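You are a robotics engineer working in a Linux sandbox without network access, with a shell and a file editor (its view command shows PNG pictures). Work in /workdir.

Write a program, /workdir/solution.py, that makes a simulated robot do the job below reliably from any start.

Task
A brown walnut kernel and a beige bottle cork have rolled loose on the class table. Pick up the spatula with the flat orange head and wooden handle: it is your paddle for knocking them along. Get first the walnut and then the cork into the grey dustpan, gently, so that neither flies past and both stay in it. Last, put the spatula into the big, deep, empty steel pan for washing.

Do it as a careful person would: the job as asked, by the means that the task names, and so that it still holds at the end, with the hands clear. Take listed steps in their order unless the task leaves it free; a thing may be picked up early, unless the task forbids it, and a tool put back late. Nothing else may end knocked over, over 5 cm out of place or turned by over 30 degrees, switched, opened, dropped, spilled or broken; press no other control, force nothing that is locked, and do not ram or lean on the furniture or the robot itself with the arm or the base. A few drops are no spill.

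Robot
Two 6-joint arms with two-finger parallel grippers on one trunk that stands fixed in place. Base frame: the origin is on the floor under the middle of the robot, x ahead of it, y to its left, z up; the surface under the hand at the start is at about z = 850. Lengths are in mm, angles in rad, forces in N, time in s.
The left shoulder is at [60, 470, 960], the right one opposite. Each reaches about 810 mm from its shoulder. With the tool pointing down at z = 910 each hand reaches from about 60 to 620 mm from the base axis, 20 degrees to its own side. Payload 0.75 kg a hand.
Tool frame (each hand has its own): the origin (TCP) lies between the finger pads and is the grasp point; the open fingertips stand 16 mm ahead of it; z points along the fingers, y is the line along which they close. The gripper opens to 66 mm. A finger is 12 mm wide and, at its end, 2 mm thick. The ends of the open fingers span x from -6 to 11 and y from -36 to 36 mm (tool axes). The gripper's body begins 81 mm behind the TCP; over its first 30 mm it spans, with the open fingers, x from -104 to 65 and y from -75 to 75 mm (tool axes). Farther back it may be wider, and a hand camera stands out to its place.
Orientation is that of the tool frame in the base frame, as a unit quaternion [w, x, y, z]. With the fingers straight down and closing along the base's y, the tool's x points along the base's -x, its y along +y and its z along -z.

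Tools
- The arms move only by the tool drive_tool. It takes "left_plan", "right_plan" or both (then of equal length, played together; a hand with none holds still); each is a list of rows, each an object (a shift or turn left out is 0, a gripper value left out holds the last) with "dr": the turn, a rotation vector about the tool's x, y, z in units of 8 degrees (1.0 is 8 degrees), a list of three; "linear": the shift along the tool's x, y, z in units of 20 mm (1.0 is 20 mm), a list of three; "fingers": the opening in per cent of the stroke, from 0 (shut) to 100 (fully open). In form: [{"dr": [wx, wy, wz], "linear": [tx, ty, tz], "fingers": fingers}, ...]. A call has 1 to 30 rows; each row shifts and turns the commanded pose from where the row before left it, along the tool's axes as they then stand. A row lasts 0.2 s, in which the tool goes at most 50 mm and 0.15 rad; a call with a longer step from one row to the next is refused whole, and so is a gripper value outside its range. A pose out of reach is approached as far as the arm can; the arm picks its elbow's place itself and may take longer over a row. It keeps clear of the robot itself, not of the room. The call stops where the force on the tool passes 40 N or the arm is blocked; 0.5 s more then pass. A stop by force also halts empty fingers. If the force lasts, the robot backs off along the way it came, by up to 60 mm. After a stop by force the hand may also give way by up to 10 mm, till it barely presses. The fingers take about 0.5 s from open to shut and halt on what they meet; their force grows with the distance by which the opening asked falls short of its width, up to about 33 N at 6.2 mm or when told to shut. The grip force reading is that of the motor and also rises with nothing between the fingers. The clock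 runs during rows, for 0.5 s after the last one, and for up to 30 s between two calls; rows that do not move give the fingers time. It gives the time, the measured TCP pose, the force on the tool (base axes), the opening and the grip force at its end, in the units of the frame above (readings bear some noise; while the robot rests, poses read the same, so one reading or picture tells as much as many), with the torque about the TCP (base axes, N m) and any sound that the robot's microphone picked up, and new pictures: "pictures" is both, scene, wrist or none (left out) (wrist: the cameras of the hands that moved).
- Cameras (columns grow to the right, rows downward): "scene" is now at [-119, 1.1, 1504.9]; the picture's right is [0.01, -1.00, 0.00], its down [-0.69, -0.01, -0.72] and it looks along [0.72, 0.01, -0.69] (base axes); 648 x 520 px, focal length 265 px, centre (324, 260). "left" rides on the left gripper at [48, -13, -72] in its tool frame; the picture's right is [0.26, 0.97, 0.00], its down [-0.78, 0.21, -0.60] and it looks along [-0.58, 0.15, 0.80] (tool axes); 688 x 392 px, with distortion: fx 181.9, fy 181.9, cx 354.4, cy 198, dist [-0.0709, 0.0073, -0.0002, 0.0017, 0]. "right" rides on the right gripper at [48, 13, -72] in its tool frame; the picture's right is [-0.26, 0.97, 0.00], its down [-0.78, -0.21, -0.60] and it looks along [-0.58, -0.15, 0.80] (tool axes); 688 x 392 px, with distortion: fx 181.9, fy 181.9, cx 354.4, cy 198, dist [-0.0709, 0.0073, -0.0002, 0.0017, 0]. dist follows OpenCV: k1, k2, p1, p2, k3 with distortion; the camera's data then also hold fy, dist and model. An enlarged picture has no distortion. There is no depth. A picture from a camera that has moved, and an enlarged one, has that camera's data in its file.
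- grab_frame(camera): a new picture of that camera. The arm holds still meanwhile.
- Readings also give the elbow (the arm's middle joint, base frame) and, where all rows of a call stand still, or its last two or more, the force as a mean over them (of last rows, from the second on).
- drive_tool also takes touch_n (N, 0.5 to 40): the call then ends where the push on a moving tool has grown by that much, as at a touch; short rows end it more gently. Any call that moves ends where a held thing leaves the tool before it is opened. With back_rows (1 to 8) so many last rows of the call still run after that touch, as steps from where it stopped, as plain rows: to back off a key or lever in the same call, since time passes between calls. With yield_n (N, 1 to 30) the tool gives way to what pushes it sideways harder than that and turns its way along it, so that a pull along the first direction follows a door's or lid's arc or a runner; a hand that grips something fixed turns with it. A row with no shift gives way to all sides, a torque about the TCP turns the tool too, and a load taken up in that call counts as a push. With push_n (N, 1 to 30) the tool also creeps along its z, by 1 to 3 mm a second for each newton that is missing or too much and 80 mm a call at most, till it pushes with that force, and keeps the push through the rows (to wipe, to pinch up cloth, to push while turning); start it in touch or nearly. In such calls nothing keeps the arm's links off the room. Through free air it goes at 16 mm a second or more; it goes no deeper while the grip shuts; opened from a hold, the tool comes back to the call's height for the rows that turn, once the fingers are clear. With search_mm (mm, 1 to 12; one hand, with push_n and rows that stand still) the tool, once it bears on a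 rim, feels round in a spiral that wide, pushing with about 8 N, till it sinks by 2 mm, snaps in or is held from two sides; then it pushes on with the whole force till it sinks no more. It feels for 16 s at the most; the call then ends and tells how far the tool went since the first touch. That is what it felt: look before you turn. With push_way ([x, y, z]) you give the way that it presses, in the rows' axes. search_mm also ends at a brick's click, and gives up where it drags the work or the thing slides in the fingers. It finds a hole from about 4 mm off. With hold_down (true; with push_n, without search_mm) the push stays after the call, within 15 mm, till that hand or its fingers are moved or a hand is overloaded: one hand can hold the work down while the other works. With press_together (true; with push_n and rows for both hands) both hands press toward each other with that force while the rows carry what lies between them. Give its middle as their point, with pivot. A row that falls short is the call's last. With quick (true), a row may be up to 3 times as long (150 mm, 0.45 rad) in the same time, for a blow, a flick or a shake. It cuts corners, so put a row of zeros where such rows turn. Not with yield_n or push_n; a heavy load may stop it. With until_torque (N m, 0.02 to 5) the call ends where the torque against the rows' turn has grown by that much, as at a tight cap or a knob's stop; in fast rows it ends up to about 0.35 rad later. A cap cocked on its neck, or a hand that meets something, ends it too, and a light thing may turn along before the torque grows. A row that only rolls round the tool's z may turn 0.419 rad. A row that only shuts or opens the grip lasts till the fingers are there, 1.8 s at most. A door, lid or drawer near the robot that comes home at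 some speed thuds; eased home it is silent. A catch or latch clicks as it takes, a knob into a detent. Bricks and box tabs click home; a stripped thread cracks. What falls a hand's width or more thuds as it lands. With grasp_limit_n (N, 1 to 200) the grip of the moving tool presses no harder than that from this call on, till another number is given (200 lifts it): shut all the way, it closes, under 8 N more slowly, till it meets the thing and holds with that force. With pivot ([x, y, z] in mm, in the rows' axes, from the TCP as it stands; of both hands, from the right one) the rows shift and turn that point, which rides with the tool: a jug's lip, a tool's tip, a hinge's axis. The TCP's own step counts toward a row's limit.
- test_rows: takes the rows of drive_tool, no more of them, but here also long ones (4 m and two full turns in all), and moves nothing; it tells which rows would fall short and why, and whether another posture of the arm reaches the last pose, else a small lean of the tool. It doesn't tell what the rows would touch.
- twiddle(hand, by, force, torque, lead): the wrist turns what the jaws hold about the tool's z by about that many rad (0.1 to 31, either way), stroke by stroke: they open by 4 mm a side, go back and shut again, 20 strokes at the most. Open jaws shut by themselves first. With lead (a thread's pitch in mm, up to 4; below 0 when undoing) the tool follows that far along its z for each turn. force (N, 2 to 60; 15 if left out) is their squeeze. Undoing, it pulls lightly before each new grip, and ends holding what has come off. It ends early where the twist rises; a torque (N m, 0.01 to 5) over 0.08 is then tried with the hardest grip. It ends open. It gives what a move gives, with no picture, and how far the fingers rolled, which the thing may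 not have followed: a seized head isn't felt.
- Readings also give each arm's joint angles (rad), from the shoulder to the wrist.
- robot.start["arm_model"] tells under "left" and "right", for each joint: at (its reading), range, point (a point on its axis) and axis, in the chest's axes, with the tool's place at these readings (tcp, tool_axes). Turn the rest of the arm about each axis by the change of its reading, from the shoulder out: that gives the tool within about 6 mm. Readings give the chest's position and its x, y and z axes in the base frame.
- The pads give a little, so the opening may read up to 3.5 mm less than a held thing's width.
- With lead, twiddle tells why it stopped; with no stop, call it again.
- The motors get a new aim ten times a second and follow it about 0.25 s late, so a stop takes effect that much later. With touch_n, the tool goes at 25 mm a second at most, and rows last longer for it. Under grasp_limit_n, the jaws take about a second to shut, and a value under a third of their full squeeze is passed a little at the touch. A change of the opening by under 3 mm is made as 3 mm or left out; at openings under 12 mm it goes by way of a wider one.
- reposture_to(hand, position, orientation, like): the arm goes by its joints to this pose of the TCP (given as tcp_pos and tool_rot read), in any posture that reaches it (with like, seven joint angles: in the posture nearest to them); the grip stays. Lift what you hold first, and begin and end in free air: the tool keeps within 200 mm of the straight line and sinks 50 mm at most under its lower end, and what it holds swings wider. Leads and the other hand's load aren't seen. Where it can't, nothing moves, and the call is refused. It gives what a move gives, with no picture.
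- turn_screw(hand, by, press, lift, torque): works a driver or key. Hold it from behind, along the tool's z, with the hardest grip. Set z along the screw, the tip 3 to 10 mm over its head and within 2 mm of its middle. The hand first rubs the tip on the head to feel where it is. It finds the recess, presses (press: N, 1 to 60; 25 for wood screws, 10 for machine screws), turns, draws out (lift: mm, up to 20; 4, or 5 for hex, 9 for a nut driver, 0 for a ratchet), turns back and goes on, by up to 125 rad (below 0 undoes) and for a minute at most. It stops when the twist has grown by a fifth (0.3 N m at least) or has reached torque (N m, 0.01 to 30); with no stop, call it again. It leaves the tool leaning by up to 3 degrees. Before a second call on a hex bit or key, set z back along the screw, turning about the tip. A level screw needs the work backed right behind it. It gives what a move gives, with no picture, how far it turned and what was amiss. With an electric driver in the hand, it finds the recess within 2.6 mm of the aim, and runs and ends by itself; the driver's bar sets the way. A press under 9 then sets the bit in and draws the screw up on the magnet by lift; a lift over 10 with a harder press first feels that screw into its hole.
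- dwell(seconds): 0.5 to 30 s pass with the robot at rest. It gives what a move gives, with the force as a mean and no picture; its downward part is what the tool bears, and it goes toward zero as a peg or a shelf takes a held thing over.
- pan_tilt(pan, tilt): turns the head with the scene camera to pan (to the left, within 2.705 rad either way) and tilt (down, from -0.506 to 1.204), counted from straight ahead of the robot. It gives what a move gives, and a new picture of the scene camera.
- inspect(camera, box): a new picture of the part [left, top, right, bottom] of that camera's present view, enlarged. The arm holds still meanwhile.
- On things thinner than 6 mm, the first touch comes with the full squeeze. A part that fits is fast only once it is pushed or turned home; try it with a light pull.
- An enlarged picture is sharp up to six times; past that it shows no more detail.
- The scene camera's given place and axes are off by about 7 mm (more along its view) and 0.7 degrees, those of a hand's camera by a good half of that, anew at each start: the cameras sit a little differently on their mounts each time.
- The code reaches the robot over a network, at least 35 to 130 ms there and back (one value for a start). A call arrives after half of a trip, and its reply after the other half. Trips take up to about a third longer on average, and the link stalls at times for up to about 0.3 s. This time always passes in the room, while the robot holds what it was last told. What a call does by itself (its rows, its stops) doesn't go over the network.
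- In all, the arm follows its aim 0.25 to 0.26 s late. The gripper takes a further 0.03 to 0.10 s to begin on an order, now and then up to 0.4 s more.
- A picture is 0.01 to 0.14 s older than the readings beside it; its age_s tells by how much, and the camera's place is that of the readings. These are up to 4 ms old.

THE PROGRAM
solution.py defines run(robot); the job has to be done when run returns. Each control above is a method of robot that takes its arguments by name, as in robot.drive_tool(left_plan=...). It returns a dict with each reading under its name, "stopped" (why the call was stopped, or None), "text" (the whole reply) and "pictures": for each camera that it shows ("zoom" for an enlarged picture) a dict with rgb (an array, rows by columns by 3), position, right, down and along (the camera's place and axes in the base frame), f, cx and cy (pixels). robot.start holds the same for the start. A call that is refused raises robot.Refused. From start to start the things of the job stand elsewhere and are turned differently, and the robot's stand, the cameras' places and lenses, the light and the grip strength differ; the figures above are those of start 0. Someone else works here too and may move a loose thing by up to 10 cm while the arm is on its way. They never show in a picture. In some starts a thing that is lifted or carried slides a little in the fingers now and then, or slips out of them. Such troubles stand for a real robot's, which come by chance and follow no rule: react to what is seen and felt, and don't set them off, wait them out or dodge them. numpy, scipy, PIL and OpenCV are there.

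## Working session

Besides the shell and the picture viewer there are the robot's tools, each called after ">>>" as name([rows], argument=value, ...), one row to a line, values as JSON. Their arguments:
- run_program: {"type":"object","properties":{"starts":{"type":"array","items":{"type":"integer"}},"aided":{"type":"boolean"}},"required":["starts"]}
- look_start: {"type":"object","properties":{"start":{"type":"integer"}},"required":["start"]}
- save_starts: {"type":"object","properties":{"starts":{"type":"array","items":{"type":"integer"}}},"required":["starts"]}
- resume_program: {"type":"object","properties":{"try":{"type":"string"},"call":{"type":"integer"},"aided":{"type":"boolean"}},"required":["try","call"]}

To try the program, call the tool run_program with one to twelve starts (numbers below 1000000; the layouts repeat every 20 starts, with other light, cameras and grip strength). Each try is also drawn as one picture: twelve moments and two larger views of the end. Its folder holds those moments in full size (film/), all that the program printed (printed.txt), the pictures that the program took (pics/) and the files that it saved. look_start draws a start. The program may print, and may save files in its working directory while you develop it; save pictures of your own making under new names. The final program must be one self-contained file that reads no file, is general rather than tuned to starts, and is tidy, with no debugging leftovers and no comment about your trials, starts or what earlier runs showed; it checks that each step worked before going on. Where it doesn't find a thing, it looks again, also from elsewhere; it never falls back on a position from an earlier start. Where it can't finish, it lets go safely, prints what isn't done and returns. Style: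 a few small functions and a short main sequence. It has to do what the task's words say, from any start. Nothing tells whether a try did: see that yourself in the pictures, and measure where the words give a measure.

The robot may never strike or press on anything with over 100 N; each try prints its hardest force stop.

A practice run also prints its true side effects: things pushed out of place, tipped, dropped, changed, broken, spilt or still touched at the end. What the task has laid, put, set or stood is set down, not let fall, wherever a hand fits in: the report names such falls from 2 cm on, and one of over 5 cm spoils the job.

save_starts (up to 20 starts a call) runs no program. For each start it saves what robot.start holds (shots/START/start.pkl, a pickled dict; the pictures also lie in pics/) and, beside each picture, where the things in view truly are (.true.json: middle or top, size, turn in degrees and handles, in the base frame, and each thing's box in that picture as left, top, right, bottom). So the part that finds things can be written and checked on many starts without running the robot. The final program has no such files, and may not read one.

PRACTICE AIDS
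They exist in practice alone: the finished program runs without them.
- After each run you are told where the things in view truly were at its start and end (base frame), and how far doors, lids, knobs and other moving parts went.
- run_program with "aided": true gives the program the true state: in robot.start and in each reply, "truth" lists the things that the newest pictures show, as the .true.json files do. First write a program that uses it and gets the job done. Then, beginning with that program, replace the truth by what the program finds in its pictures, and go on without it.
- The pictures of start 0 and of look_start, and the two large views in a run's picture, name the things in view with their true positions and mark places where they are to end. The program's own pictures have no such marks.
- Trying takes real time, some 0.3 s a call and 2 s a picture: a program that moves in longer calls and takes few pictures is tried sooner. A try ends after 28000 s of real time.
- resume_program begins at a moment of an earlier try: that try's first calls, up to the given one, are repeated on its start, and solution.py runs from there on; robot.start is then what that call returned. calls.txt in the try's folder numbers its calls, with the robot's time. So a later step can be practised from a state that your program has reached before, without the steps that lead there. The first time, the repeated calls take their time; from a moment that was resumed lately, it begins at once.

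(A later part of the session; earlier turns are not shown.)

```bash
cd /workdir && cat src/a_geom.py src/b_arm.py
```

```text
"""Sweep the walnut and then the cork into the dustpan with the spatula, then lay the spatula into the steel pan.

The robot looks, does one thing toward the first goal that isn't reached yet, and looks again.
Poses are 4 x 4 matrices in the base frame; lengths are in mm.
"""
from copy import copy
from itertools import cycle, product

import cv2
import numpy as np
from numpy.linalg import inv, norm
from scipy import ndimage
from scipy.optimize import least_squares, minimize
from scipy.spatial.transform import Rotation

rad = np.radians
UP = np.array([0.0, 0.0, 1.0])
TABLE = 851.0                                   # top of the mat
RADIUS, HEIGHT = {"walnut": 14, "cork": 15}, {"walnut": 16, "cork": 29}

# The arms: shoulders, link lengths, joint ranges, and how far a joint lags when it runs up or down.
SIDE = {"left": -1, "right": 1}
SHOULDER = {"left": np.array([60.0, 470, 960]), "right": np.array([60.0, -470, 960])}
UPPER_ARM, FOREARM, HAND, CRANK = 305.9, 300.0, 199.8, 0.1974
Q_LOW, Q_HIGH = rad([-100, -95, 25, -168, 12, -168]), rad([120, 66, 170, 168, 121, 168])
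LAG_UP, LAG_DOWN = rad([-0.15, -0.6, -0.45, -0.3, -0.1, -0.2]), rad([0.15, 1.7, 0.55, 0.4, 0.55, 0.2])


class Trouble(Exception):
    """A step of the job could not be done."""


# ---------------------------------------------------------------- geometry

def ramp(value, low, high):
    return np.clip((value - low) / (high - low), 0, 1)


def turn(vector):
    return Rotation.from_rotvec(vector).as_matrix()


def turn_y(angle):
    return turn(np.multiply.outer(angle, [0, 1.0, 0]))


def turn_z(angle):
    return turn(np.multiply.outer(angle, UP))


def heading(angle):
    return np.stack([np.cos(angle), np.sin(angle), np.zeros_like(angle, float)], -1)


def frame(place, axes=np.eye(3)):
    """A pose as a 4 x 4 matrix, or many."""
    pose = np.zeros(np.broadcast_shapes(np.shape(place)[:-1], axes.shape[:-2]) + (4, 4))
    pose[..., :3, :3], pose[..., :3, 3], pose[..., 3, 3] = axes, place, 1
    return pose


def put(pose, points):
    """Points given in a pose's frame, in the outer frame."""
    place = pose[:3, 3] if pose.ndim == 2 else pose[..., None, :3, 3]
    return points @ np.swapaxes(pose[..., :3, :3], -1, -2) + place


def raised(pose, height):
    return frame(height * UP) @ pose


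def between(start, goal, count):
    """Evenly spaced poses from after the start to the goal."""
    s, spin = np.arange(1, count + 1)[:, None] / count, Rotation.from_matrix(start[:3, :3].T @ goal[:3, :3]).as_rotvec()
    return frame(start[:3, 3] + s * (goal - start)[:3, 3], start[:3, :3] @ turn(s * spin))


def lifted(xy, height=0.0):
    """The points at this height over the table."""
    xy = np.asarray(xy, float)[..., :2]
    return np.concatenate([xy, np.full_like(xy[..., :1], TABLE + height)], -1)


def forward(side, q):
    """TCP and tool axes for six joint angles."""
    s = SIDE[side]
    swing = turn_z(s * q[0])
    fore = swing @ turn_y(q[1] + q[2])
    axes = fore @ turn_z(s * q[3]) @ turn_y(q[4]) @ turn_z(s * q[5])
    elbow = SHOULDER[side] + UPPER_ARM * (swing @ turn_y(q[1] + CRANK))[:, 2]
    return elbow + FOREARM * fore[:, 2] + HAND * axes[:, 2], axes


def inverse(side, tcp, axes):
    """Joint angles (elbow up, wrist unflipped) for one or many poses; NaN beyond reach."""
    s = SIDE[side]
    w = tcp - HAND * axes[..., 2] - SHOULDER[side]
    d = norm(w, axis=-1)
    swing, lean = np.arctan2(w[..., 1], w[..., 0]), np.arccos(w[..., 2] / d)
    with np.errstate(invalid="ignore"):
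        upper = lean - np.arccos((UPPER_ARM ** 2 + d * d - FOREARM ** 2) / (2 * UPPER_ARM * d)) - CRANK
        fore = lean + np.arccos((FOREARM ** 2 + d * d - UPPER_ARM ** 2) / (2 * FOREARM * d))
    fz = heading(swing) * np.sin(fore)[..., None] + UP * np.cos(fore)[..., None]
    fy = heading(swing + np.pi / 2)
    mx, my, mz = ((v[..., None] * axes).sum(-2) for v in (np.cross(fy, fz), fy, fz))
    return np.stack([s * swing, upper, fore - upper, s * np.arctan2(my[..., 2], mx[..., 2]),
                     np.arccos(np.clip(mz[..., 2], -1, 1)), s * np.arctan2(mz[..., 1], -mz[..., 0])], -1)


def joint_room(q):
    """Distance to the nearest end of a joint's range; negative where the pose can't be taken."""
    return np.nan_to_num(np.minimum(q - Q_LOW, Q_HIGH - q), nan=-1).min(-1)


# ---------------------------------------------------------------- cameras

class View:
    """A picture with its camera's place, axes (right, down, along) and lens."""

    def __init__(self, rgb, place, axes, f, centre, dist=None):
        self.rgb, self.place, self.axes, self.f, self.centre, self.dist = rgb, place, axes, f, centre, dist

    @classmethod
    def of(cls, picture):
        axes = Rotation.from_matrix(np.column_stack([picture[k] for k in ("right", "down", "along")])).as_matrix()
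        return cls(picture["rgb"], np.array(picture["position"], float), axes, picture["f"],
                   np.array([picture["cx"], picture["cy"]]) - 0.5, picture.get("dist"))

    def placed(self, place, axes):
        return View(self.rgb, place, axes, self.f, self.centre, self.dist)

    def pixels(self, points):
        d = (points - self.place) @ self.axes
        depth = np.where(d[..., 2] > 0.35 * norm(d, axis=-1), d[..., 2], np.nan)
        x, y = d[..., 0] / depth, d[..., 1] / depth
        if self.dist is not None:
            k1, k2, p1, p2, k3 = self.dist
            r2 = x * x + y * y
            g = 1 + r2 * (k1 + r2 * (k2 + r2 * k3))
            x, y = x * g + 2 * p1 * x * y + p2 * (r2 + 2 * x * x), y * g + p1 * (r2 + 2 * y * y) + 2 * p2 * x * y
        return np.nan_to_num(np.stack([x, y], -1) * self.f + self.centre, nan=-1e4)

    def rays(self, columns, rows):
        """The ray of each pixel of an undistorted picture of this size."""
        xy = (np.stack(np.meshgrid(np.arange(columns), np.arange(rows)), -1) - self.centre) / self.f
        return np.concatenate([xy, np.ones_like(xy[..., :1])], -1) @ self.axes.T

    def sample(self, points, image=None):
        """The image's values at these points in space; zero outside the picture."""
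        image = self.rgb if image is None else image
        uv = self.pixels(points).astype(np.float32)
        flat = uv.reshape(-1, uv.shape[-2], 2)
        values = cv2.remap(image, flat[..., 0], flat[..., 1], cv2.INTER_LINEAR)
        return values.reshape(uv.shape[:-1] + image.shape[2:])


def meet(origin, rays, height=0.0):
    return origin + rays * ((TABLE + height - origin[2]) / rays[..., 2:])


def table_grid(xs, ys, height=0.0):
    return lifted(np.stack(np.meshgrid(xs, ys, indexing="ij"), -1), height)


def orange(rgb):
    r, g, b = np.moveaxis(rgb.astype(np.float32), -1, 0)
    return (g < 0.56 * r) & (b < 0.5 * r) & (r > 80)


def blur(image, sigma):
    return cv2.GaussianBlur(image.astype(np.float32), (0, 0), sigma)


def mat_print(rgb):
    """The white print on the mat in a top view, and where the mat shows."""
    box = np.ones((7, 7), np.uint8)
    mat = cv2.erode(cv2.morphologyEx(orange(rgb).astype(np.uint8), cv2.MORPH_CLOSE, box), box)
    white = np.log(rgb[..., 1:].sum(-1, dtype=np.float32) + 8) * mat
    fine, coarse = (blur(white, s) / (blur(mat, s) + 1e-3) for s in (1, 4))
    return (fine - coarse) * mat, mat


def match_print(seen, known, grid, reach, half):
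    """Patches of the print in one top view, where they lie in the other, and how sharply."""
    (a, a_mat), (b, b_mat) = seen, known
    edge, found = half + reach, []
    for i in range(edge, a.shape[0] - edge, half):
        for j in range(edge, a.shape[1] - edge, half):
            patch = np.s_[i - half:i + half, j - half:j + half]
            if a_mat[patch].mean() < 0.5 or b_mat[patch].mean() < 0.4:
                continue
            s = cv2.matchTemplate(b[i - edge:i + edge, j - edge:j + edge], a[patch], cv2.TM_CCORR_NORMED)
            m, n = np.unravel_index(s.argmax(), s.shape)
            if s[m, n] < 0.35 or min(m, n) == 0 or max(m, n) == 2 * reach:
                continue
            p = s[m - 1:m + 2, n - 1:n + 2].astype(float)
            cross = (p[0, 2] + p[2, 0] - p[0, 0] - p[2, 2]) / 4
            bend = np.array([[2 * p[1, 1] - p[0, 1] - p[2, 1], cross], [cross, 2 * p[1, 1] - p[1, 0] - p[1, 2]]])
            sharp, ways = np.linalg.eigh(bend)
            if sharp[0] > 1e-4:
                fraction = np.linalg.solve(bend, [p[2, 1] - p[0, 1], p[1, 2] - p[1, 0]]) / 2
                shift = np.clip(fraction, -1, 1) + [m - reach, n - reach]
                found.append((grid[i, j], grid[i, j] + [*shift, 0], (ways * np.sqrt(sharp / sharp[1])).T * s[m, n]))
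    return [np.array(column) for column in zip(*found)]


class Calibration:
    """What the readings don't tell: the errors of the head camera, the joints and the hand cameras.

    They are estimated, picture by picture, from the print on the mat as head and hands see it.
    For each arm: joint offsets, the play in the present posture, the camera's mount, the shoulder's place.
    """
    ARM_SPREAD = np.r_[rad([1.2, 1.2, 1.2, 2.5, 2.5, 2.5]), rad([0.15, 0.12, 0.15, 0.4, 0.3, 0.3]),
                       rad([0.35] * 3), [3.0] * 3, [2.0] * 3]
    GRID = table_grid(np.arange(190.0, 910), np.arange(-500.0, 620))

    def __init__(self):
        spread = np.r_[rad([0.6] * 3), [6.0] * 3, self.ARM_SPREAD, self.ARM_SPREAD]
        self.x, self.cov, self.pictures = np.zeros(len(spread)), np.diag(spread ** 2), {"left": 0, "right": 0}

    @staticmethod
    def start(side):
        return 6 if side == "left" else 27

    def head(self, view, x=None):
        x = self.x if x is None else x
        return view.placed(view.place + x[3:6], turn(x[:3]) @ view.axes)

    def arm(self, side, x=None):
        """Joint offsets, camera turn, camera shift and shoulder shift."""
        a = (self.x if x is None else x)[self.start(side):]
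        return a[:6] + a[6:12], a[12:15], a[15:18], a[18:21]

    def hand(self, side, q, mounted, x=None):
        """The true view of a hand camera that is given in the tool frame."""
        offsets, tilt, shift, base = self.arm(side, x)
        tcp, axes = forward(side, q + offsets)
        return mounted.placed(tcp + base + axes @ (mounted.place + shift), axes @ turn(tilt) @ mounted.axes)

    def update(self, side, q, mounted, overview):
        """Learn from one hand picture; False if the print wasn't recognised in it."""
        play = self.start(side) + np.arange(6, 12)
        mean, cov = self.x.copy(), self.cov.copy()
        mean[play], cov[play], cov[:, play] = 0, 0, 0
        cov[play, play] = self.ARM_SPREAD[6:12] ** 2
        root, z = np.linalg.cholesky(cov), np.zeros(len(mean))
        wide = [(50, 45, (12, 5, 2))] if self.pictures[side] < 3 else []
        for reach, half, scales in wide + [(14, 30, (3, 1)), (4, 25, (0.6,))]:
            x = mean + root @ z
            head, hand = self.head(overview, x), self.hand(side, q, mounted, x)
            found = match_print(mat_print(hand.sample(self.GRID)), mat_print(head.sample(self.GRID)), self.GRID, reach, half)
            if not found or len(found[0]) < 12:
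                return False
            rays = (found[0] - hand.place) @ hand.axes, (found[1] - head.place) @ head.axes

            def misfit(z):
                views = self.hand(side, q, mounted, mean + root @ z), self.head(overview, mean + root @ z)
                a, b = (meet(v.place, r @ v.axes.T)[:, :2] for v, r in zip(views, rays))
                return np.einsum("nij,nj->ni", found[2], a - b)

            def cost(z, scale):
                e = misfit(z)
                return np.r_[(e / np.sqrt(0.4 * scale ** 2 + 0.4 * (e ** 2).sum(1, keepdims=True))).ravel(), z]

            for scale in scales:
                fit = least_squares(cost, z, args=(scale,), max_nfev=12)
                z = fit.x
        good = norm(misfit(z), axis=1) < 0.6
        DEBUG('sight', side, good.sum(), len(good), round(z @ z, 1))
        if good.sum() < 25 or good.mean() < 0.55:
            return False
        self.x, self.cov = mean + root @ z, root @ inv(fit.jac.T @ fit.jac) @ root.T
        self.pictures[side] += 1
        return True


# ---------------------------------------------------------------- the arms

class Arm:
    """One arm, moved in true coordinates, with the friction of its joints allowed for."""

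    def __init__(self, robot, side, calibration):
        self.robot, self.side, self.calibration = robot, side, calibration
        self.take(robot.start)
        tcp, axes = forward(side, self.q)
        view = View.of(robot.start["pictures"][side])
        self.mount = view.placed((view.place - tcp) @ axes, axes.T @ view.axes)
        self.lag = np.array([LAG_DOWN, LAG_UP])
        self.way, self.aim = np.zeros(6), self.q

    def take(self, reply):
        side = self.side
        rough = np.delete(reply[side + "_joint angles"], 2)
        axes = Rotation.from_quat(np.roll(reply[side + "_tool_rot"], -1)).as_matrix()
        fine = inverse(side, np.array(reply[side + "_tcp_pos"], float), axes)
        self.q = fine if np.abs(fine - rough).max() < 0.02 else rough
        self.gap, self.force = reply[side + "_finger_gap"], np.array(reply[side + "_contact_force"])
        self.reply = reply

    def pose(self, q=None):
        offsets, _, _, base = self.calibration.arm(self.side)
        tcp, axes = forward(self.side, (self.q if q is None else q) + offsets)
        return frame(tcp + base, axes)

    def joints(self, pose):
        offsets, _, _, base = self.calibration.arm(self.side)
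        return inverse(self.side, pose[..., :3, 3] - base, pose[..., :3, :3]) - offsets

    def ease(self, pose):
        """From 0 where the arm can't take a pose to 1 where its joints have plenty of room."""
        return ramp(joint_room(self.joints(pose)), rad(2), rad(14))

    def reposture(self, q):
        """Go by the joints; this also tells the motors' aim anew after a stop."""
        tcp, axes = forward(self.side, q)
        quaternion = np.roll(Rotation.from_matrix(axes).as_quat(), 1)
        self.take(self.robot.reposture_to(hand=self.side, position=tcp.tolist(), orientation=quaternion.tolist(),
                                          like=np.insert(q, 2, 0).tolist()))
        self.aim, self.way = q, np.clip((q - self.q) / rad(0.5), -1, 1)

    def follow(self, path, fingers=None):
        """Run through these joint angles, a row for each."""
        if not np.isfinite(path).all():
            raise Trouble(f"the {self.side} arm can't reach that far")
        rows, last = [], self.q
        for q in path:
            self.way = np.clip(self.way + (q - last) / rad(0.1), -1, 1)
            aim = q - self.lag.mean(0) - self.way * (self.lag[1] - self.lag[0]) / 2
            rows += self.rows(self.aim, aim)
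            self.aim, last = aim, q
        if fingers is not None:
            rows[0]["fingers"] = fingers
        for first in range(0, len(rows), 30):
            self.take(self.robot.drive_tool(**{self.side + "_plan": rows[first:first + 30]}))
            if self.reply["stopped"] or "out of reach" in self.reply["text"]:
                DEBUG('STOP', self.reply["text"])
                self.reposture(self.q)
                raise Trouble(f"the {self.side} arm was stopped")
        error = np.clip(self.q - last, -0.02, 0.02)
        DEBUG_ERR(self, last)
        self.lag[1] += 0.35 * error * (self.way > 0.9)
        self.lag[0] += 0.35 * error * (self.way < -0.9)

    def rows(self, q0, q1):
        (p0, r0), (p1, r1) = forward(self.side, q0), forward(self.side, q1)
        shift, spin = (p1 - p0) @ r0, Rotation.from_matrix(r0.T @ r1).as_rotvec()
        if norm(shift) > 49 or norm(spin) > 0.148 or np.abs(q1 - q0).max() > 0.2:
            return self.rows(q0, (q0 + q1) / 2) + self.rows((q0 + q1) / 2, q1)
        return [{"linear": (shift / 20).tolist(), "dr": (spin / rad(8)).tolist()}]

    def line(self, goal, step=25):
        """Go straight to a pose, by about `step` mm a row."""
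        start = self.pose()
        count = int(max(norm((goal - start)[:3, 3]) / step, norm((goal - start)[:3, :3]) / 0.14)) + 1
        self.follow(self.joints(between(start, goal, count)))

    def path(self, *postures):
        """Joint angles from the present ones through these postures, all joints in step."""
        path = [self.q]
        for q in postures:
            count = int(max(np.abs(q - path[-1]).sum() / 0.22, norm((self.pose(q) - self.pose(path[-1]))[:3, 3]) / 38)) + 1
            path += list(np.linspace(path[-1], q, count + 1)[1:])
        return np.array(path[1:])

    def settle(self, goal, point=np.zeros(3), within=(3, 3, 1.0)):
        """Correct the pose till this point of the tool is close enough to its place."""
        for _ in range(5):
            if np.any(np.abs(put(self.pose(), point) - put(goal, point)) > within):
                self.line(goal)

    def touch(self, goal, point):
        """Press gently down past a pose; gives how high over its place this point of the tool is stopped."""
        lag = self.lag.copy()
        for depth in (4, 8, 12):
            self.line(raised(goal, -depth), 4)
            height = (put(self.pose(), point) - put(goal, point))[2]
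            DEBUG('touch', depth, height)
            if height > 2.5 - depth:
                break
        self.lag = lag
        return height

    def grip(self, fingers):
        self.take(self.robot.drive_tool(**{self.side + "_plan": [{"fingers": fingers}]}))

    def sight(self, overview=None):
        """What the hand's camera sees. Given an overview, the arm's errors are learnt from the two."""
        picture = self.robot.grab_frame(camera=self.side)["pictures"][self.side]
        view = View.of(picture).placed(self.mount.place, self.mount.axes)
        if overview:
            self.calibration.update(self.side, self.q, view, overview)
        KEEP('sight' if overview else 'rest', v=vars(view), q=self.q, side=self.side, x=self.calibration.x.copy())
        return Sight(straightened(self.calibration.hand(self.side, self.q, view)))


class Head:
    """The scene camera, held still over the table."""

    def __init__(self, robot, calibration):
        self.robot, self.calibration = robot, calibration
        self.aims = cycle([(0.0, 0.85), (0.12, 0.78), (-0.12, 0.92)])
        self.turn()

    def turn(self):
        pan, tilt = next(self.aims)
        self.wide = View.of(self.robot.pan_tilt(pan=pan, tilt=tilt)["pictures"]["scene"])

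    def enlarge(self, middle, f):
        half = np.array([324, 260]) * self.wide.f / f
        middle = np.clip(middle, half, np.array([648, 520]) - half)
        box = np.round(np.r_[middle - half, middle + half]).astype(int).tolist()
        return View.of(self.robot.inspect(camera="scene", box=box)["pictures"]["zoom"])

    def look_at(self, point, f=1400):
        return self.calibration.head(self.enlarge(self.calibration.head(self.wide).pixels(point), f))

    def survey(self, f=800):
        """The whole work place in one picture, joined from two enlarged ones; not yet calibrated."""
        joined = View(None, self.wide.place, self.wide.axes, f, np.array([630.0, 255.0]))
        points = joined.place + 1000 * joined.rays(1260, 510)
        left, right = (self.enlarge(self.wide.pixels(points[255, column]), f).sample(points) for column in (315, 945))
        gain = left[:, 625:635].mean((0, 1)) / right[:, 625:635].mean((0, 1))
        joined.rgb = np.hstack([left[:, :630], np.clip(right[:, 630:] * gain, 0, 255).astype(np.uint8)])
        return joined
```

```bash
cd /workdir && cat src/c_fit.py
```

```text
# ---------------------------------------------------------------- shapes

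def bar(start, end, width, thickness, height=0.0, bevel=1.5):
    """Corners of a bevelled box along x."""
    signs = np.array(list(product((-1, 1), repeat=3)))
    half = np.array([end - start, width, thickness]) / 2
    return np.vstack([signs * (half - bevel * (1 - keep)) for keep in np.eye(3)]) + [(start + end) / 2, 0, height]


def dashes(*paths, count=12):
    """Short pieces (pairs of points) of these polylines."""
    points = [np.linspace(a, b, count + 1) for path in paths for a, b in zip(path[:-1], path[1:])]
    return np.concatenate([np.stack([p[:-1], p[1:]], 1) for p in points])


# The spatula's frame: origin at the middle of the head's front edge, x from handle to head, z off its flat.
HANDLE, BLADE = bar(-235, -76, 15, 9), bar(-80, 0, 52, 8)
BLADE_EDGES = dashes([(-80, 8, 3), (-80, 26, 3), (0, 26, 3), (0, -26, 3), (-80, -26, 3), (-80, -8, 3)])
# The dustpan's frame: origin on the table under the middle of the lip's edge, x inward. The pan's: under its middle.
DUSTPAN_EDGES = dashes([(0, -120, 0), (0, 120, 0)], [(45, -120, 5), (45, 120, 5)],
                       [(14, -120, 7), (162, -120, 49), (212, -120, 49), (212, 120, 49), (162, 120, 49), (14, 120, 7)])
PAN_EDGES = dashes(*([(x, y, 100), (-x, y, 100), (-x, -y, 100), (x, -y, 100), (x, y, 100)]
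                     for x, y in ((129.5, 97), (124.5, 92))))
PAD = np.array([6.0, 0, 12])                    # where the fingers pinch, in the tool frame
DUSTPAN, PAN = np.vstack([*DUSTPAN_EDGES, bar(0, 212, 240, 4, 2)]), bar(-132, 132, 200, 100, 50)

# How the loose things look: the area on the table (plain, and more for each unit of the view's slant), and the mean and
# spread of the size, tan, richness, lightness, mottling and bare surroundings.
AREA = {"walnut": np.array([330, 100]), "cork": np.array([400, 500])}
LOOKS = {"walnut": np.array([[0, 0.145, 0.64, 0.65, 0.12, 0], [0.26, 0.033, 0.08, 0.09, 0.05, 0.17]]),
         "cork": np.array([[0, 0.09, 0.43, 0.75, 0.2, 0], [0.26, 0.018, 0.06, 0.09, 0.05, 0.17]])}


# ---------------------------------------------------------------- finding things in pictures

def climb(score, start, steps, finest=0.03):
    """The parameters near the start that score best."""
    x, steps = np.array(start, float), np.array(steps, float)
    for size in (1.0, 0.3):
        simplex = np.vstack([np.zeros(len(x)), size * np.eye(len(x))])
        x = x + steps * minimize(lambda z: -score(x + steps * z), simplex[0], method="Nelder-Mead",
                                 options={"initial_simplex": simplex, "xatol": finest, "fatol": np.inf}).x
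    return x


def nudge(score, pose, size=3.0):
    """The best pose near this one, shifted and turned on the table."""
    def moved(x):
        return pose @ frame([x[0], x[1], 0], turn_z(x[2]))
    return moved(climb(lambda x: score(moved(x)), np.zeros(3), size * np.array([1, 1, 0.007])))


class Sight:
    """A view with what its pixels look like, each from 0 to 1, taking the mat's colour as the measure."""

    def __init__(self, view):
        self.view = view
        rgb, mat = blur(view.rgb, 0.7), orange(view.rgb)
        lit = (rgb[..., 0] > 0.35 * np.median(rgb[mat, 0])) & (rgb.max(-1) < 245)
        greys = rgb[lit & (np.ptp(rgb, axis=-1) < 0.3 * rgb.max(-1))]
        r, g, b = np.moveaxis(rgb / np.median(np.vstack([greys / greys[:, :1], np.ones((300, 3), np.float32)]), 0), -1, 0)
        hue, rich, light = np.arctan2(1.732 * (g - b), 2 * r - g - b), (r - b) / (r + 5), r / np.median(r[mat])
        yellower = g - b - np.median((g - b)[mat] / (r - b)[mat]) * (r - b)       # 0 for the mat, greys and their blends
        tan = yellower / (r + 0.15 * np.median(r[mat]))
        hue, saturation = np.degrees(hue - np.median(hue[mat])), rich / np.median(rich[mat])
        self.colours, self.dark = np.dstack([tan, rich, light]), ramp(light, 0.5, 0.33)
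        self.brown = ramp(hue, 7, 13) * ramp(hue, 48, 38) * ramp(saturation, 0.27, 0.42) * ramp(light, 0.13, 0.22)
        self.beige = ramp(tan - 0.1 * rich ** 2, 0.015, 0.035) * ramp(light, 0.1, 0.2)
        self.grey = ramp(saturation, 0.45, 0.25) * (r > 0)
        self.mat = ramp(hue, 6, 3) * ramp(saturation, 0.5, 0.7) * ramp(light, 0.55, 0.7)
        self.head = ramp(hue, 1.5, 3.5) * ramp(hue, 11, 8) * ramp(saturation, 0.8, 0.9)
        self.sums = np.pad(np.cumsum(2 * self.brown - 1 + 0.9 * self.dark * (1 - self.brown), 1), ((0, 0), (1, 0)))
        self.slopes = [np.dstack(np.gradient(blur(np.log(view.rgb + 15.0), s) * s, axis=(1, 0))) for s in (2.5, 1.3)]

    def hull(self, corners):
        """The outline of a convex solid in the picture."""
        pixels = self.view.pixels(corners).astype(np.float32)
        ahead = pixels[:, 0] > -5000
        return cv2.convexHull(pixels[ahead] if ahead.any() else pixels)[:, 0]

    def area(self, corners):
        return cv2.contourArea(self.hull(corners)) + 1

    def wood(self, corners):
        """Wooden pixels less other pixels within the outline."""
        hull = self.hull(corners)
        edges = np.roll(hull, -1, 0) - hull
        x, y = (hull + edges * ((np.arange(24) + 0.5) / 24)[:, None, None]).T
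        return ndimage.map_coordinates(self.sums, [y, x + 0.5], order=1, mode="nearest").mean(1) @ edges[:, 1]

    def edges(self, pieces, fine=True):
        """How much the picture changes across these pieces of line."""
        along = np.diff(self.view.pixels(pieces), axis=1)[:, 0]
        along /= norm(along, axis=1, keepdims=True) + 1e-9
        slope = self.view.sample(pieces.mean(1), self.slopes[fine])
        across = norm(slope[:, :3] * along[:, 1:] - slope[:, 3:] * along[:, :1], axis=1)
        return np.mean(across / (across + 0.2))

    def outline(self, pieces, pose):
        """The pose near this one at which the pieces lie on edges."""
        def rough(p):
            return self.edges(put(p, pieces), False)
        shifts = product(*np.outer([3, 4, 0.015], np.arange(-3, 4)))
        pose = max((pose @ frame([x, y, 0], turn_z(angle)) for x, y, angle in shifts), key=rough)
        return nudge(lambda p: self.edges(put(p, pieces)), nudge(rough, pose), 1.5)

    def outside(self, corners, margin):
        """A picture that is 1 but for the outline of a convex solid."""
        mask, hull = np.ones(self.brown.shape, np.float32), self.hull(corners).astype(np.int32)
        return cv2.polylines(cv2.fillConvexPoly(mask, hull, 0), [hull], True, 0, 2 * margin)

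    def search(self, height, span, boxes):
        """The flat pose at which the boxes (picture, from x, to x, width) sum up highest."""
        grid = table_grid(np.arange(-140.0, 1240, 3), self.view.place[1] + np.arange(-690.0, 690, 3))
        tops = [self.view.sample(grid + UP * height, box[0]) for box in boxes]
        tops.append(np.where((grid[..., 0] > span[0]) & (grid[..., 0] < span[1]), 0.0, -9.0))
        boxes, size, found = boxes + [(None, -2, 2, 3)], grid.shape[:2], []
        for degrees in range(0, 360, 4):
            spin = cv2.getRotationMatrix2D((230, 230), -degrees, 1)
            score = sum(np.roll(cv2.blur(cv2.warpAffine(top, spin, size), (round(width / 3), round((end - start) / 3))),
                                -round((start + end) / 6), 0) for top, (_, start, end, width) in zip(tops, boxes))
            i, j = np.unravel_index(score.argmax(), size)
            place = grid[230, 230] + turn_z(rad(degrees)) @ [3 * i - 690, 3 * j - 690, 0]
            found.append((score[i, j], frame(place, turn_z(rad(degrees)))))
        return max(found, key=lambda f: f[0])[1]


def mat_edges(sight):
    """The near and the far edge of the mat."""
    xs = np.arange(150.0, 950, 2)
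    rows = sight.view.sample(table_grid(xs, np.arange(-250.0, 400, 5)), sight.mat).mean(1) > 0.15
    runs = ndimage.label(ndimage.binary_closing(rows, iterations=4))[0]
    return xs[runs == np.bincount(runs, runs > 0).argmax()][[0, -1]]


def find_dustpan(sight, span):
    """By its black lip with the grey floor behind it."""
    pose = sight.search(5, span, [(sight.dark, 0, 45, 240), (-0.7 * sight.dark, -30, 125, 270),
                                  (sight.grey, 45, 200, 240), (-0.5 * sight.grey, 0, 200, 300)])
    pose = sight.outline(DUSTPAN_EDGES, pose)
    DEBUG('dustpan', sight.edges(put(pose, DUSTPAN_EDGES)))
    if sight.edges(put(pose, DUSTPAN_EDGES)) < 0.38:
        raise Trouble("the dustpan wasn't found")
    return pose


def find_pan(sight, span, dustpan):
    """By its rim around a grey opening."""
    grey = sight.grey * sight.outside(put(dustpan, DUSTPAN), 3)
    change = norm(sight.slopes[1], axis=-1)
    change = change / (change + 0.2)
    pose = sight.search(100, span, [(grey, -123, 123, 183), (-0.4 * grey, -150, 150, 237),
                                    (8 * change, -135, 135, 207), (-6.45 * change, -123, 123, 183)])
    pose = sight.outline(PAN_EDGES, pose)
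    DEBUG('pan', sight.edges(put(pose, PAN_EDGES)))
    if sight.edges(put(pose, PAN_EDGES)) < 0.28:
        raise Trouble("the steel pan wasn't found")
    return pose


def fit_spatula(sight, pose):
    """The lying spatula near this pose, and how well it matches, up to about 1."""
    def score(p):
        head = sight.view.sample(put(p, BLADE_EDGES[:, 0] * 0.7 - [12, 0, 0]), sight.head).mean()
        return 0.4 * sight.wood(put(p, HANDLE)) / size + 0.6 * sight.edges(put(p, BLADE_EDGES)) + 0.3 * head
    size = sight.area(put(pose, HANDLE))
    pose = nudge(score, pose, 4)
    DEBUG('fit', np.round([sight.wood(put(pose, HANDLE)) / size, sight.edges(put(pose, BLADE_EDGES)), sight.view.sample(put(pose, BLADE_EDGES[:, 0] * 0.7 - [12, 0, 0]), sight.head).mean()], 2).tolist())
    return score(pose), pose


def find_spatula(sight, span, pan):
    """By its straight wooden handle, with the head at one end of it; None if it doesn't lie on the table."""
    brown = sight.brown * sight.outside(put(pan, PAN), 1)
    middle = sight.search(4.5, span, [(brown, -78, 78, 15), (-brown, -96, 96, 57)])
    fits = [fit_spatula(sight, middle @ frame([155 * way, 0, 4.5], turn_z(np.pi * (way < 0)))) for way in (1, -1)]
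    match, pose = max(fits, key=lambda fit: fit[0])
    return pose if match > 0.55 and span[0] < put(pose, HANDLE)[:, 0].mean() < span[1] else None


def find_things(sight, near, far, dustpan, hidden):
    """Where the walnut and the cork lie; None for one that doesn't show.

    Bare steel mirrors brown things, so a patch counts less if neither mat nor dustpan lies around it.
    """
    nearest = min(near - 45, put(dustpan, DUSTPAN)[:, 0].min())
    grid, eye = table_grid(np.arange(nearest, far + 20), np.arange(-450.0, 600), 10), sight.view.place
    beige = blur(sight.view.sample(grid, sight.beige * np.prod([sight.outside(solid, 6) for solid in hidden], 0)), 2.5)
    colours = sight.view.sample(grid, sight.colours)
    ground = sight.view.sample(grid, np.maximum(sight.mat, 1 - sight.outside(put(dustpan, DUSTPAN), 12)))
    ground = np.maximum(ground, 0.65 * (grid[..., 0] < near)) * (grid[..., 0] < far - 25)
    patches = ndimage.label(ndimage.binary_fill_holes(beige > 0.45))[0]
    cores = ndimage.minimum_filter(patches, 4)
    rings = ndimage.maximum_filter(patches, 19) * (ndimage.maximum_filter(patches, 7) == 0)
    things, least = {"walnut": None, "cork": None}, {"walnut": 4.0, "cork": 4.0}
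    for number in np.flatnonzero(np.bincount(cores.ravel()) > 40)[1:]:
        patch, core = patches == number, colours[cores == number]
        ray = grid[patch].mean(0) - eye
        slant, bare = norm(ray[:2] / ray[2]), 1 - ground[rings == number].sum() / (np.sum(rings == number) + 1)
        sizes = {name: patch.sum() / (AREA[name] @ [1, slant]) for name in things}
        misfits = {name: norm(([np.log(sizes[name]), *core.mean(0), np.log(core[:, 2] + 0.05).std(), bare] - mean) / spread)
                   for name, (mean, spread) in LOOKS.items()}
        name = min(misfits, key=misfits.get)
        DEBUG('things', name, misfits[name], sizes[name], core.mean(0) * 100, np.log(core[:, 2] + 0.05).std(), bare, grid[patch].mean(0)[:2], slant) if misfits[name] < 5.5 else None
        if misfits[name] < least[name] and slant < 1.4:
            things[name], least[name] = lifted(meet(eye, ray, HEIGHT[name] / 2)), misfits[name]
            if name == "cork" and things["walnut"] is None and sizes[name] > 1.4:      # the two touch
                richest = lifted(grid.reshape(-1, 3)[blur(patch * (colours[..., 0] * colours[..., 1] - 0.03), 6).argmax()])
                away = (richest - things["cork"]) / (norm(richest - things["cork"]) + 1)
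                things = {"walnut": things["cork"] + 18 * away, "cork": things["cork"] - 9 * away}
    return things


def straightened(view):
    """The middle of a hand camera's view, without distortion."""
    straight = View(None, view.place, view.axes, 260, np.array([200.0, 330]))
    straight.rgb = view.sample(view.place + straight.rays(400, 480))
    return straight


def drooped(seat, angle):
    """The spatula's pose in the tool frame once its head has sunk by this angle about the finger pads."""
    pad = put(inv(seat), PAD)
    return seat @ frame(pad, turn_y(angle)) @ frame(-pad)


def find_seat(sight, tool, seat):
    """How the spatula has slid from this seat in the fingers and how far it droops.

    A spatula that doesn't show hangs down behind the fingers.
    """
    sight, pad = copy(sight), put(inv(seat), PAD)
    sight.view = sight.view.placed(put(inv(tool), sight.view.place), tool[:3, :3].T @ sight.view.axes)
    beyond = np.arange(len(sight.sums)) - sight.view.pixels(PAD)[1]
    sight.sums = sight.sums * (1 + 4 * ramp(beyond, 20, 80)[:, None])      # the far end shows small, so it counts more

    def slid(x):
        return seat @ frame(pad, turn_z(x[4])) @ frame(x[1:4] - pad)

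    def score(x):
        if np.any(np.abs(x - [0.25, 20, 0, 0, 0]) > [0.7, 26, 1.5, 4, 0.04]):
            return -1e9
        return sight.wood(put(drooped(slid(x), x[0]), HANDLE)) - np.sum((x / [1, 1, 0.3, 0.3, 0.005]) ** 2)

    starts = sorted(np.array(list(product(rad(np.arange(-16, 45, 2)), range(0, 36, 5), [0], [0], [0]))), key=score)[-3:]
    x = max((climb(score, x, [0.04, 3, 1, 1, 0.02]) for x in starts), key=score)
    shaft = put(drooped(slid(x), x[0]), np.outer(np.linspace(-135, -85, 20), [1, 0, 0]))
    match = sight.view.sample(shaft, sight.brown).mean()
    DEBUG('seat fit', np.degrees(x[0]), x[1:4], np.degrees(x[4]), 'match', match)
    return (slid(x), x[0]) if match > 0.45 else (seat, rad(45))


class Scene:
    """Where everything stands in an overview. `held` is the spatula's pose if a hand has it."""

    def __init__(self, view, held):
        sight = Sight(view)
        self.near, self.far = mat_edges(sight)
        self.dustpan = find_dustpan(sight, (self.near - 60, self.far))
        self.pan = find_pan(sight, (self.near, self.far), self.dustpan)
        self.home, self.spatula, self.things = self.dustpan, None, {"walnut": None, "cork": None}
        self.add(sight, held)

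    def add(self, sight, held):
        """Fill in the loose things that are still missing."""
        if held is None and self.spatula is None:
            self.spatula = find_spatula(sight, (self.near - 50, self.far - 60), self.pan)
        spatula, handle = (self.spatula, HANDLE) if held is None else (held, bar(-250, -76, 24, 18))
        hidden = [put(self.pan, PAN)] + ([] if spatula is None else [put(spatula, handle), put(spatula, BLADE)])
        found = find_things(sight, self.near, self.far, self.dustpan, hidden)
        self.things = {name: found[name] if place is None else place for name, place in self.things.items()}

    def depth(self, name):
        """How far behind the dustpan's edge this thing lies; 0 if it is outside."""
        x, y, _ = put(inv(self.dustpan), self.things[name])
        return x if 0 < x < 212 and abs(y) < 120 else 0

    def astray(self):
        """Whether the dustpan has got too near the table's edge, or far out of line with its proper place."""
        nearest, drift = put(self.dustpan, DUSTPAN)[:, 0].min(), inv(self.home) @ self.dustpan
        return nearest < self.near - 50 or abs(drift[1, 3]) > 70 or drift[0, 0] < np.cos(rad(25))

    def changed(self, sight, held):
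        """Whether a later picture shows the mat where something stood."""
        mat = sight.mat * (1 if held is None else sight.outside(put(held, BLADE), 8))
        square = np.array(list(product(np.linspace(-1, 1, 15), np.linspace(-1, 1, 15), [0])))
        tops = [(put(self.dustpan, square * [95, 108, 0] + [106, 0, 5]), 0.06),
                (put(self.pan, square * [120, 86, 0] + 100 * UP), 0.06)]
        tops += [(place + 4 * square + HEIGHT[name] / 2 * UP, 0.7)
                 for name, place in self.things.items() if place is not None]
        DEBUG('bared', [round(float(sight.view.sample(points, mat).mean()), 2) for points, limit in tops])
        return any(sight.view.sample(points, mat).mean() > limit for points, limit in tops)

    def obstacles(self):
        """Upright boxes (pose, from corner, to corner, rounding), by name."""
        base, d = frame(TABLE * UP), self.dustpan
        boxes = {name: [(frame(place), (0, 0, 0), (0, 0, HEIGHT[name] - RADIUS[name]), RADIUS[name])]
                 for name, place in self.things.items() if place is not None}
        boxes["walls"] = [(d, (x, y, 0), (212, y, top), 2) for y in (-120, 120) for x, top in ((0, 22), (70, 48))]
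        boxes["walls"].append((d, (212, -120, 0), (212, 120, 48), 2))
        boxes["grip"] = [(d, (212, 0, 0), (330, 0, 52), 13)]
        boxes["pan"] = [(self.pan, (-130, -97, 0), (130, 97, 100), 0)]
        boxes["room"] = [(base, (self.far + 45, -2000, 0), (2000, 2000, 140), 0), (base, (0, -150, 0), (130, 150, 800), 0),
                         (base, (0, -600, 0), (110, 600, 200), 0), (base, (0, -2000, 0), (2000, -620, 80), 0)]
        return boxes

    def clearance(self, points, *but):
        """How far these points are from the nearest obstacle, but for the named ones."""
        least = np.inf
        for pose, low, high, rounding in sum((boxes for name, boxes in self.obstacles().items() if name not in but), []):
            local = put(inv(pose), points)
            least = np.minimum(least, norm(local - np.clip(local, low, high), axis=-1) - rounding)
        return least
```

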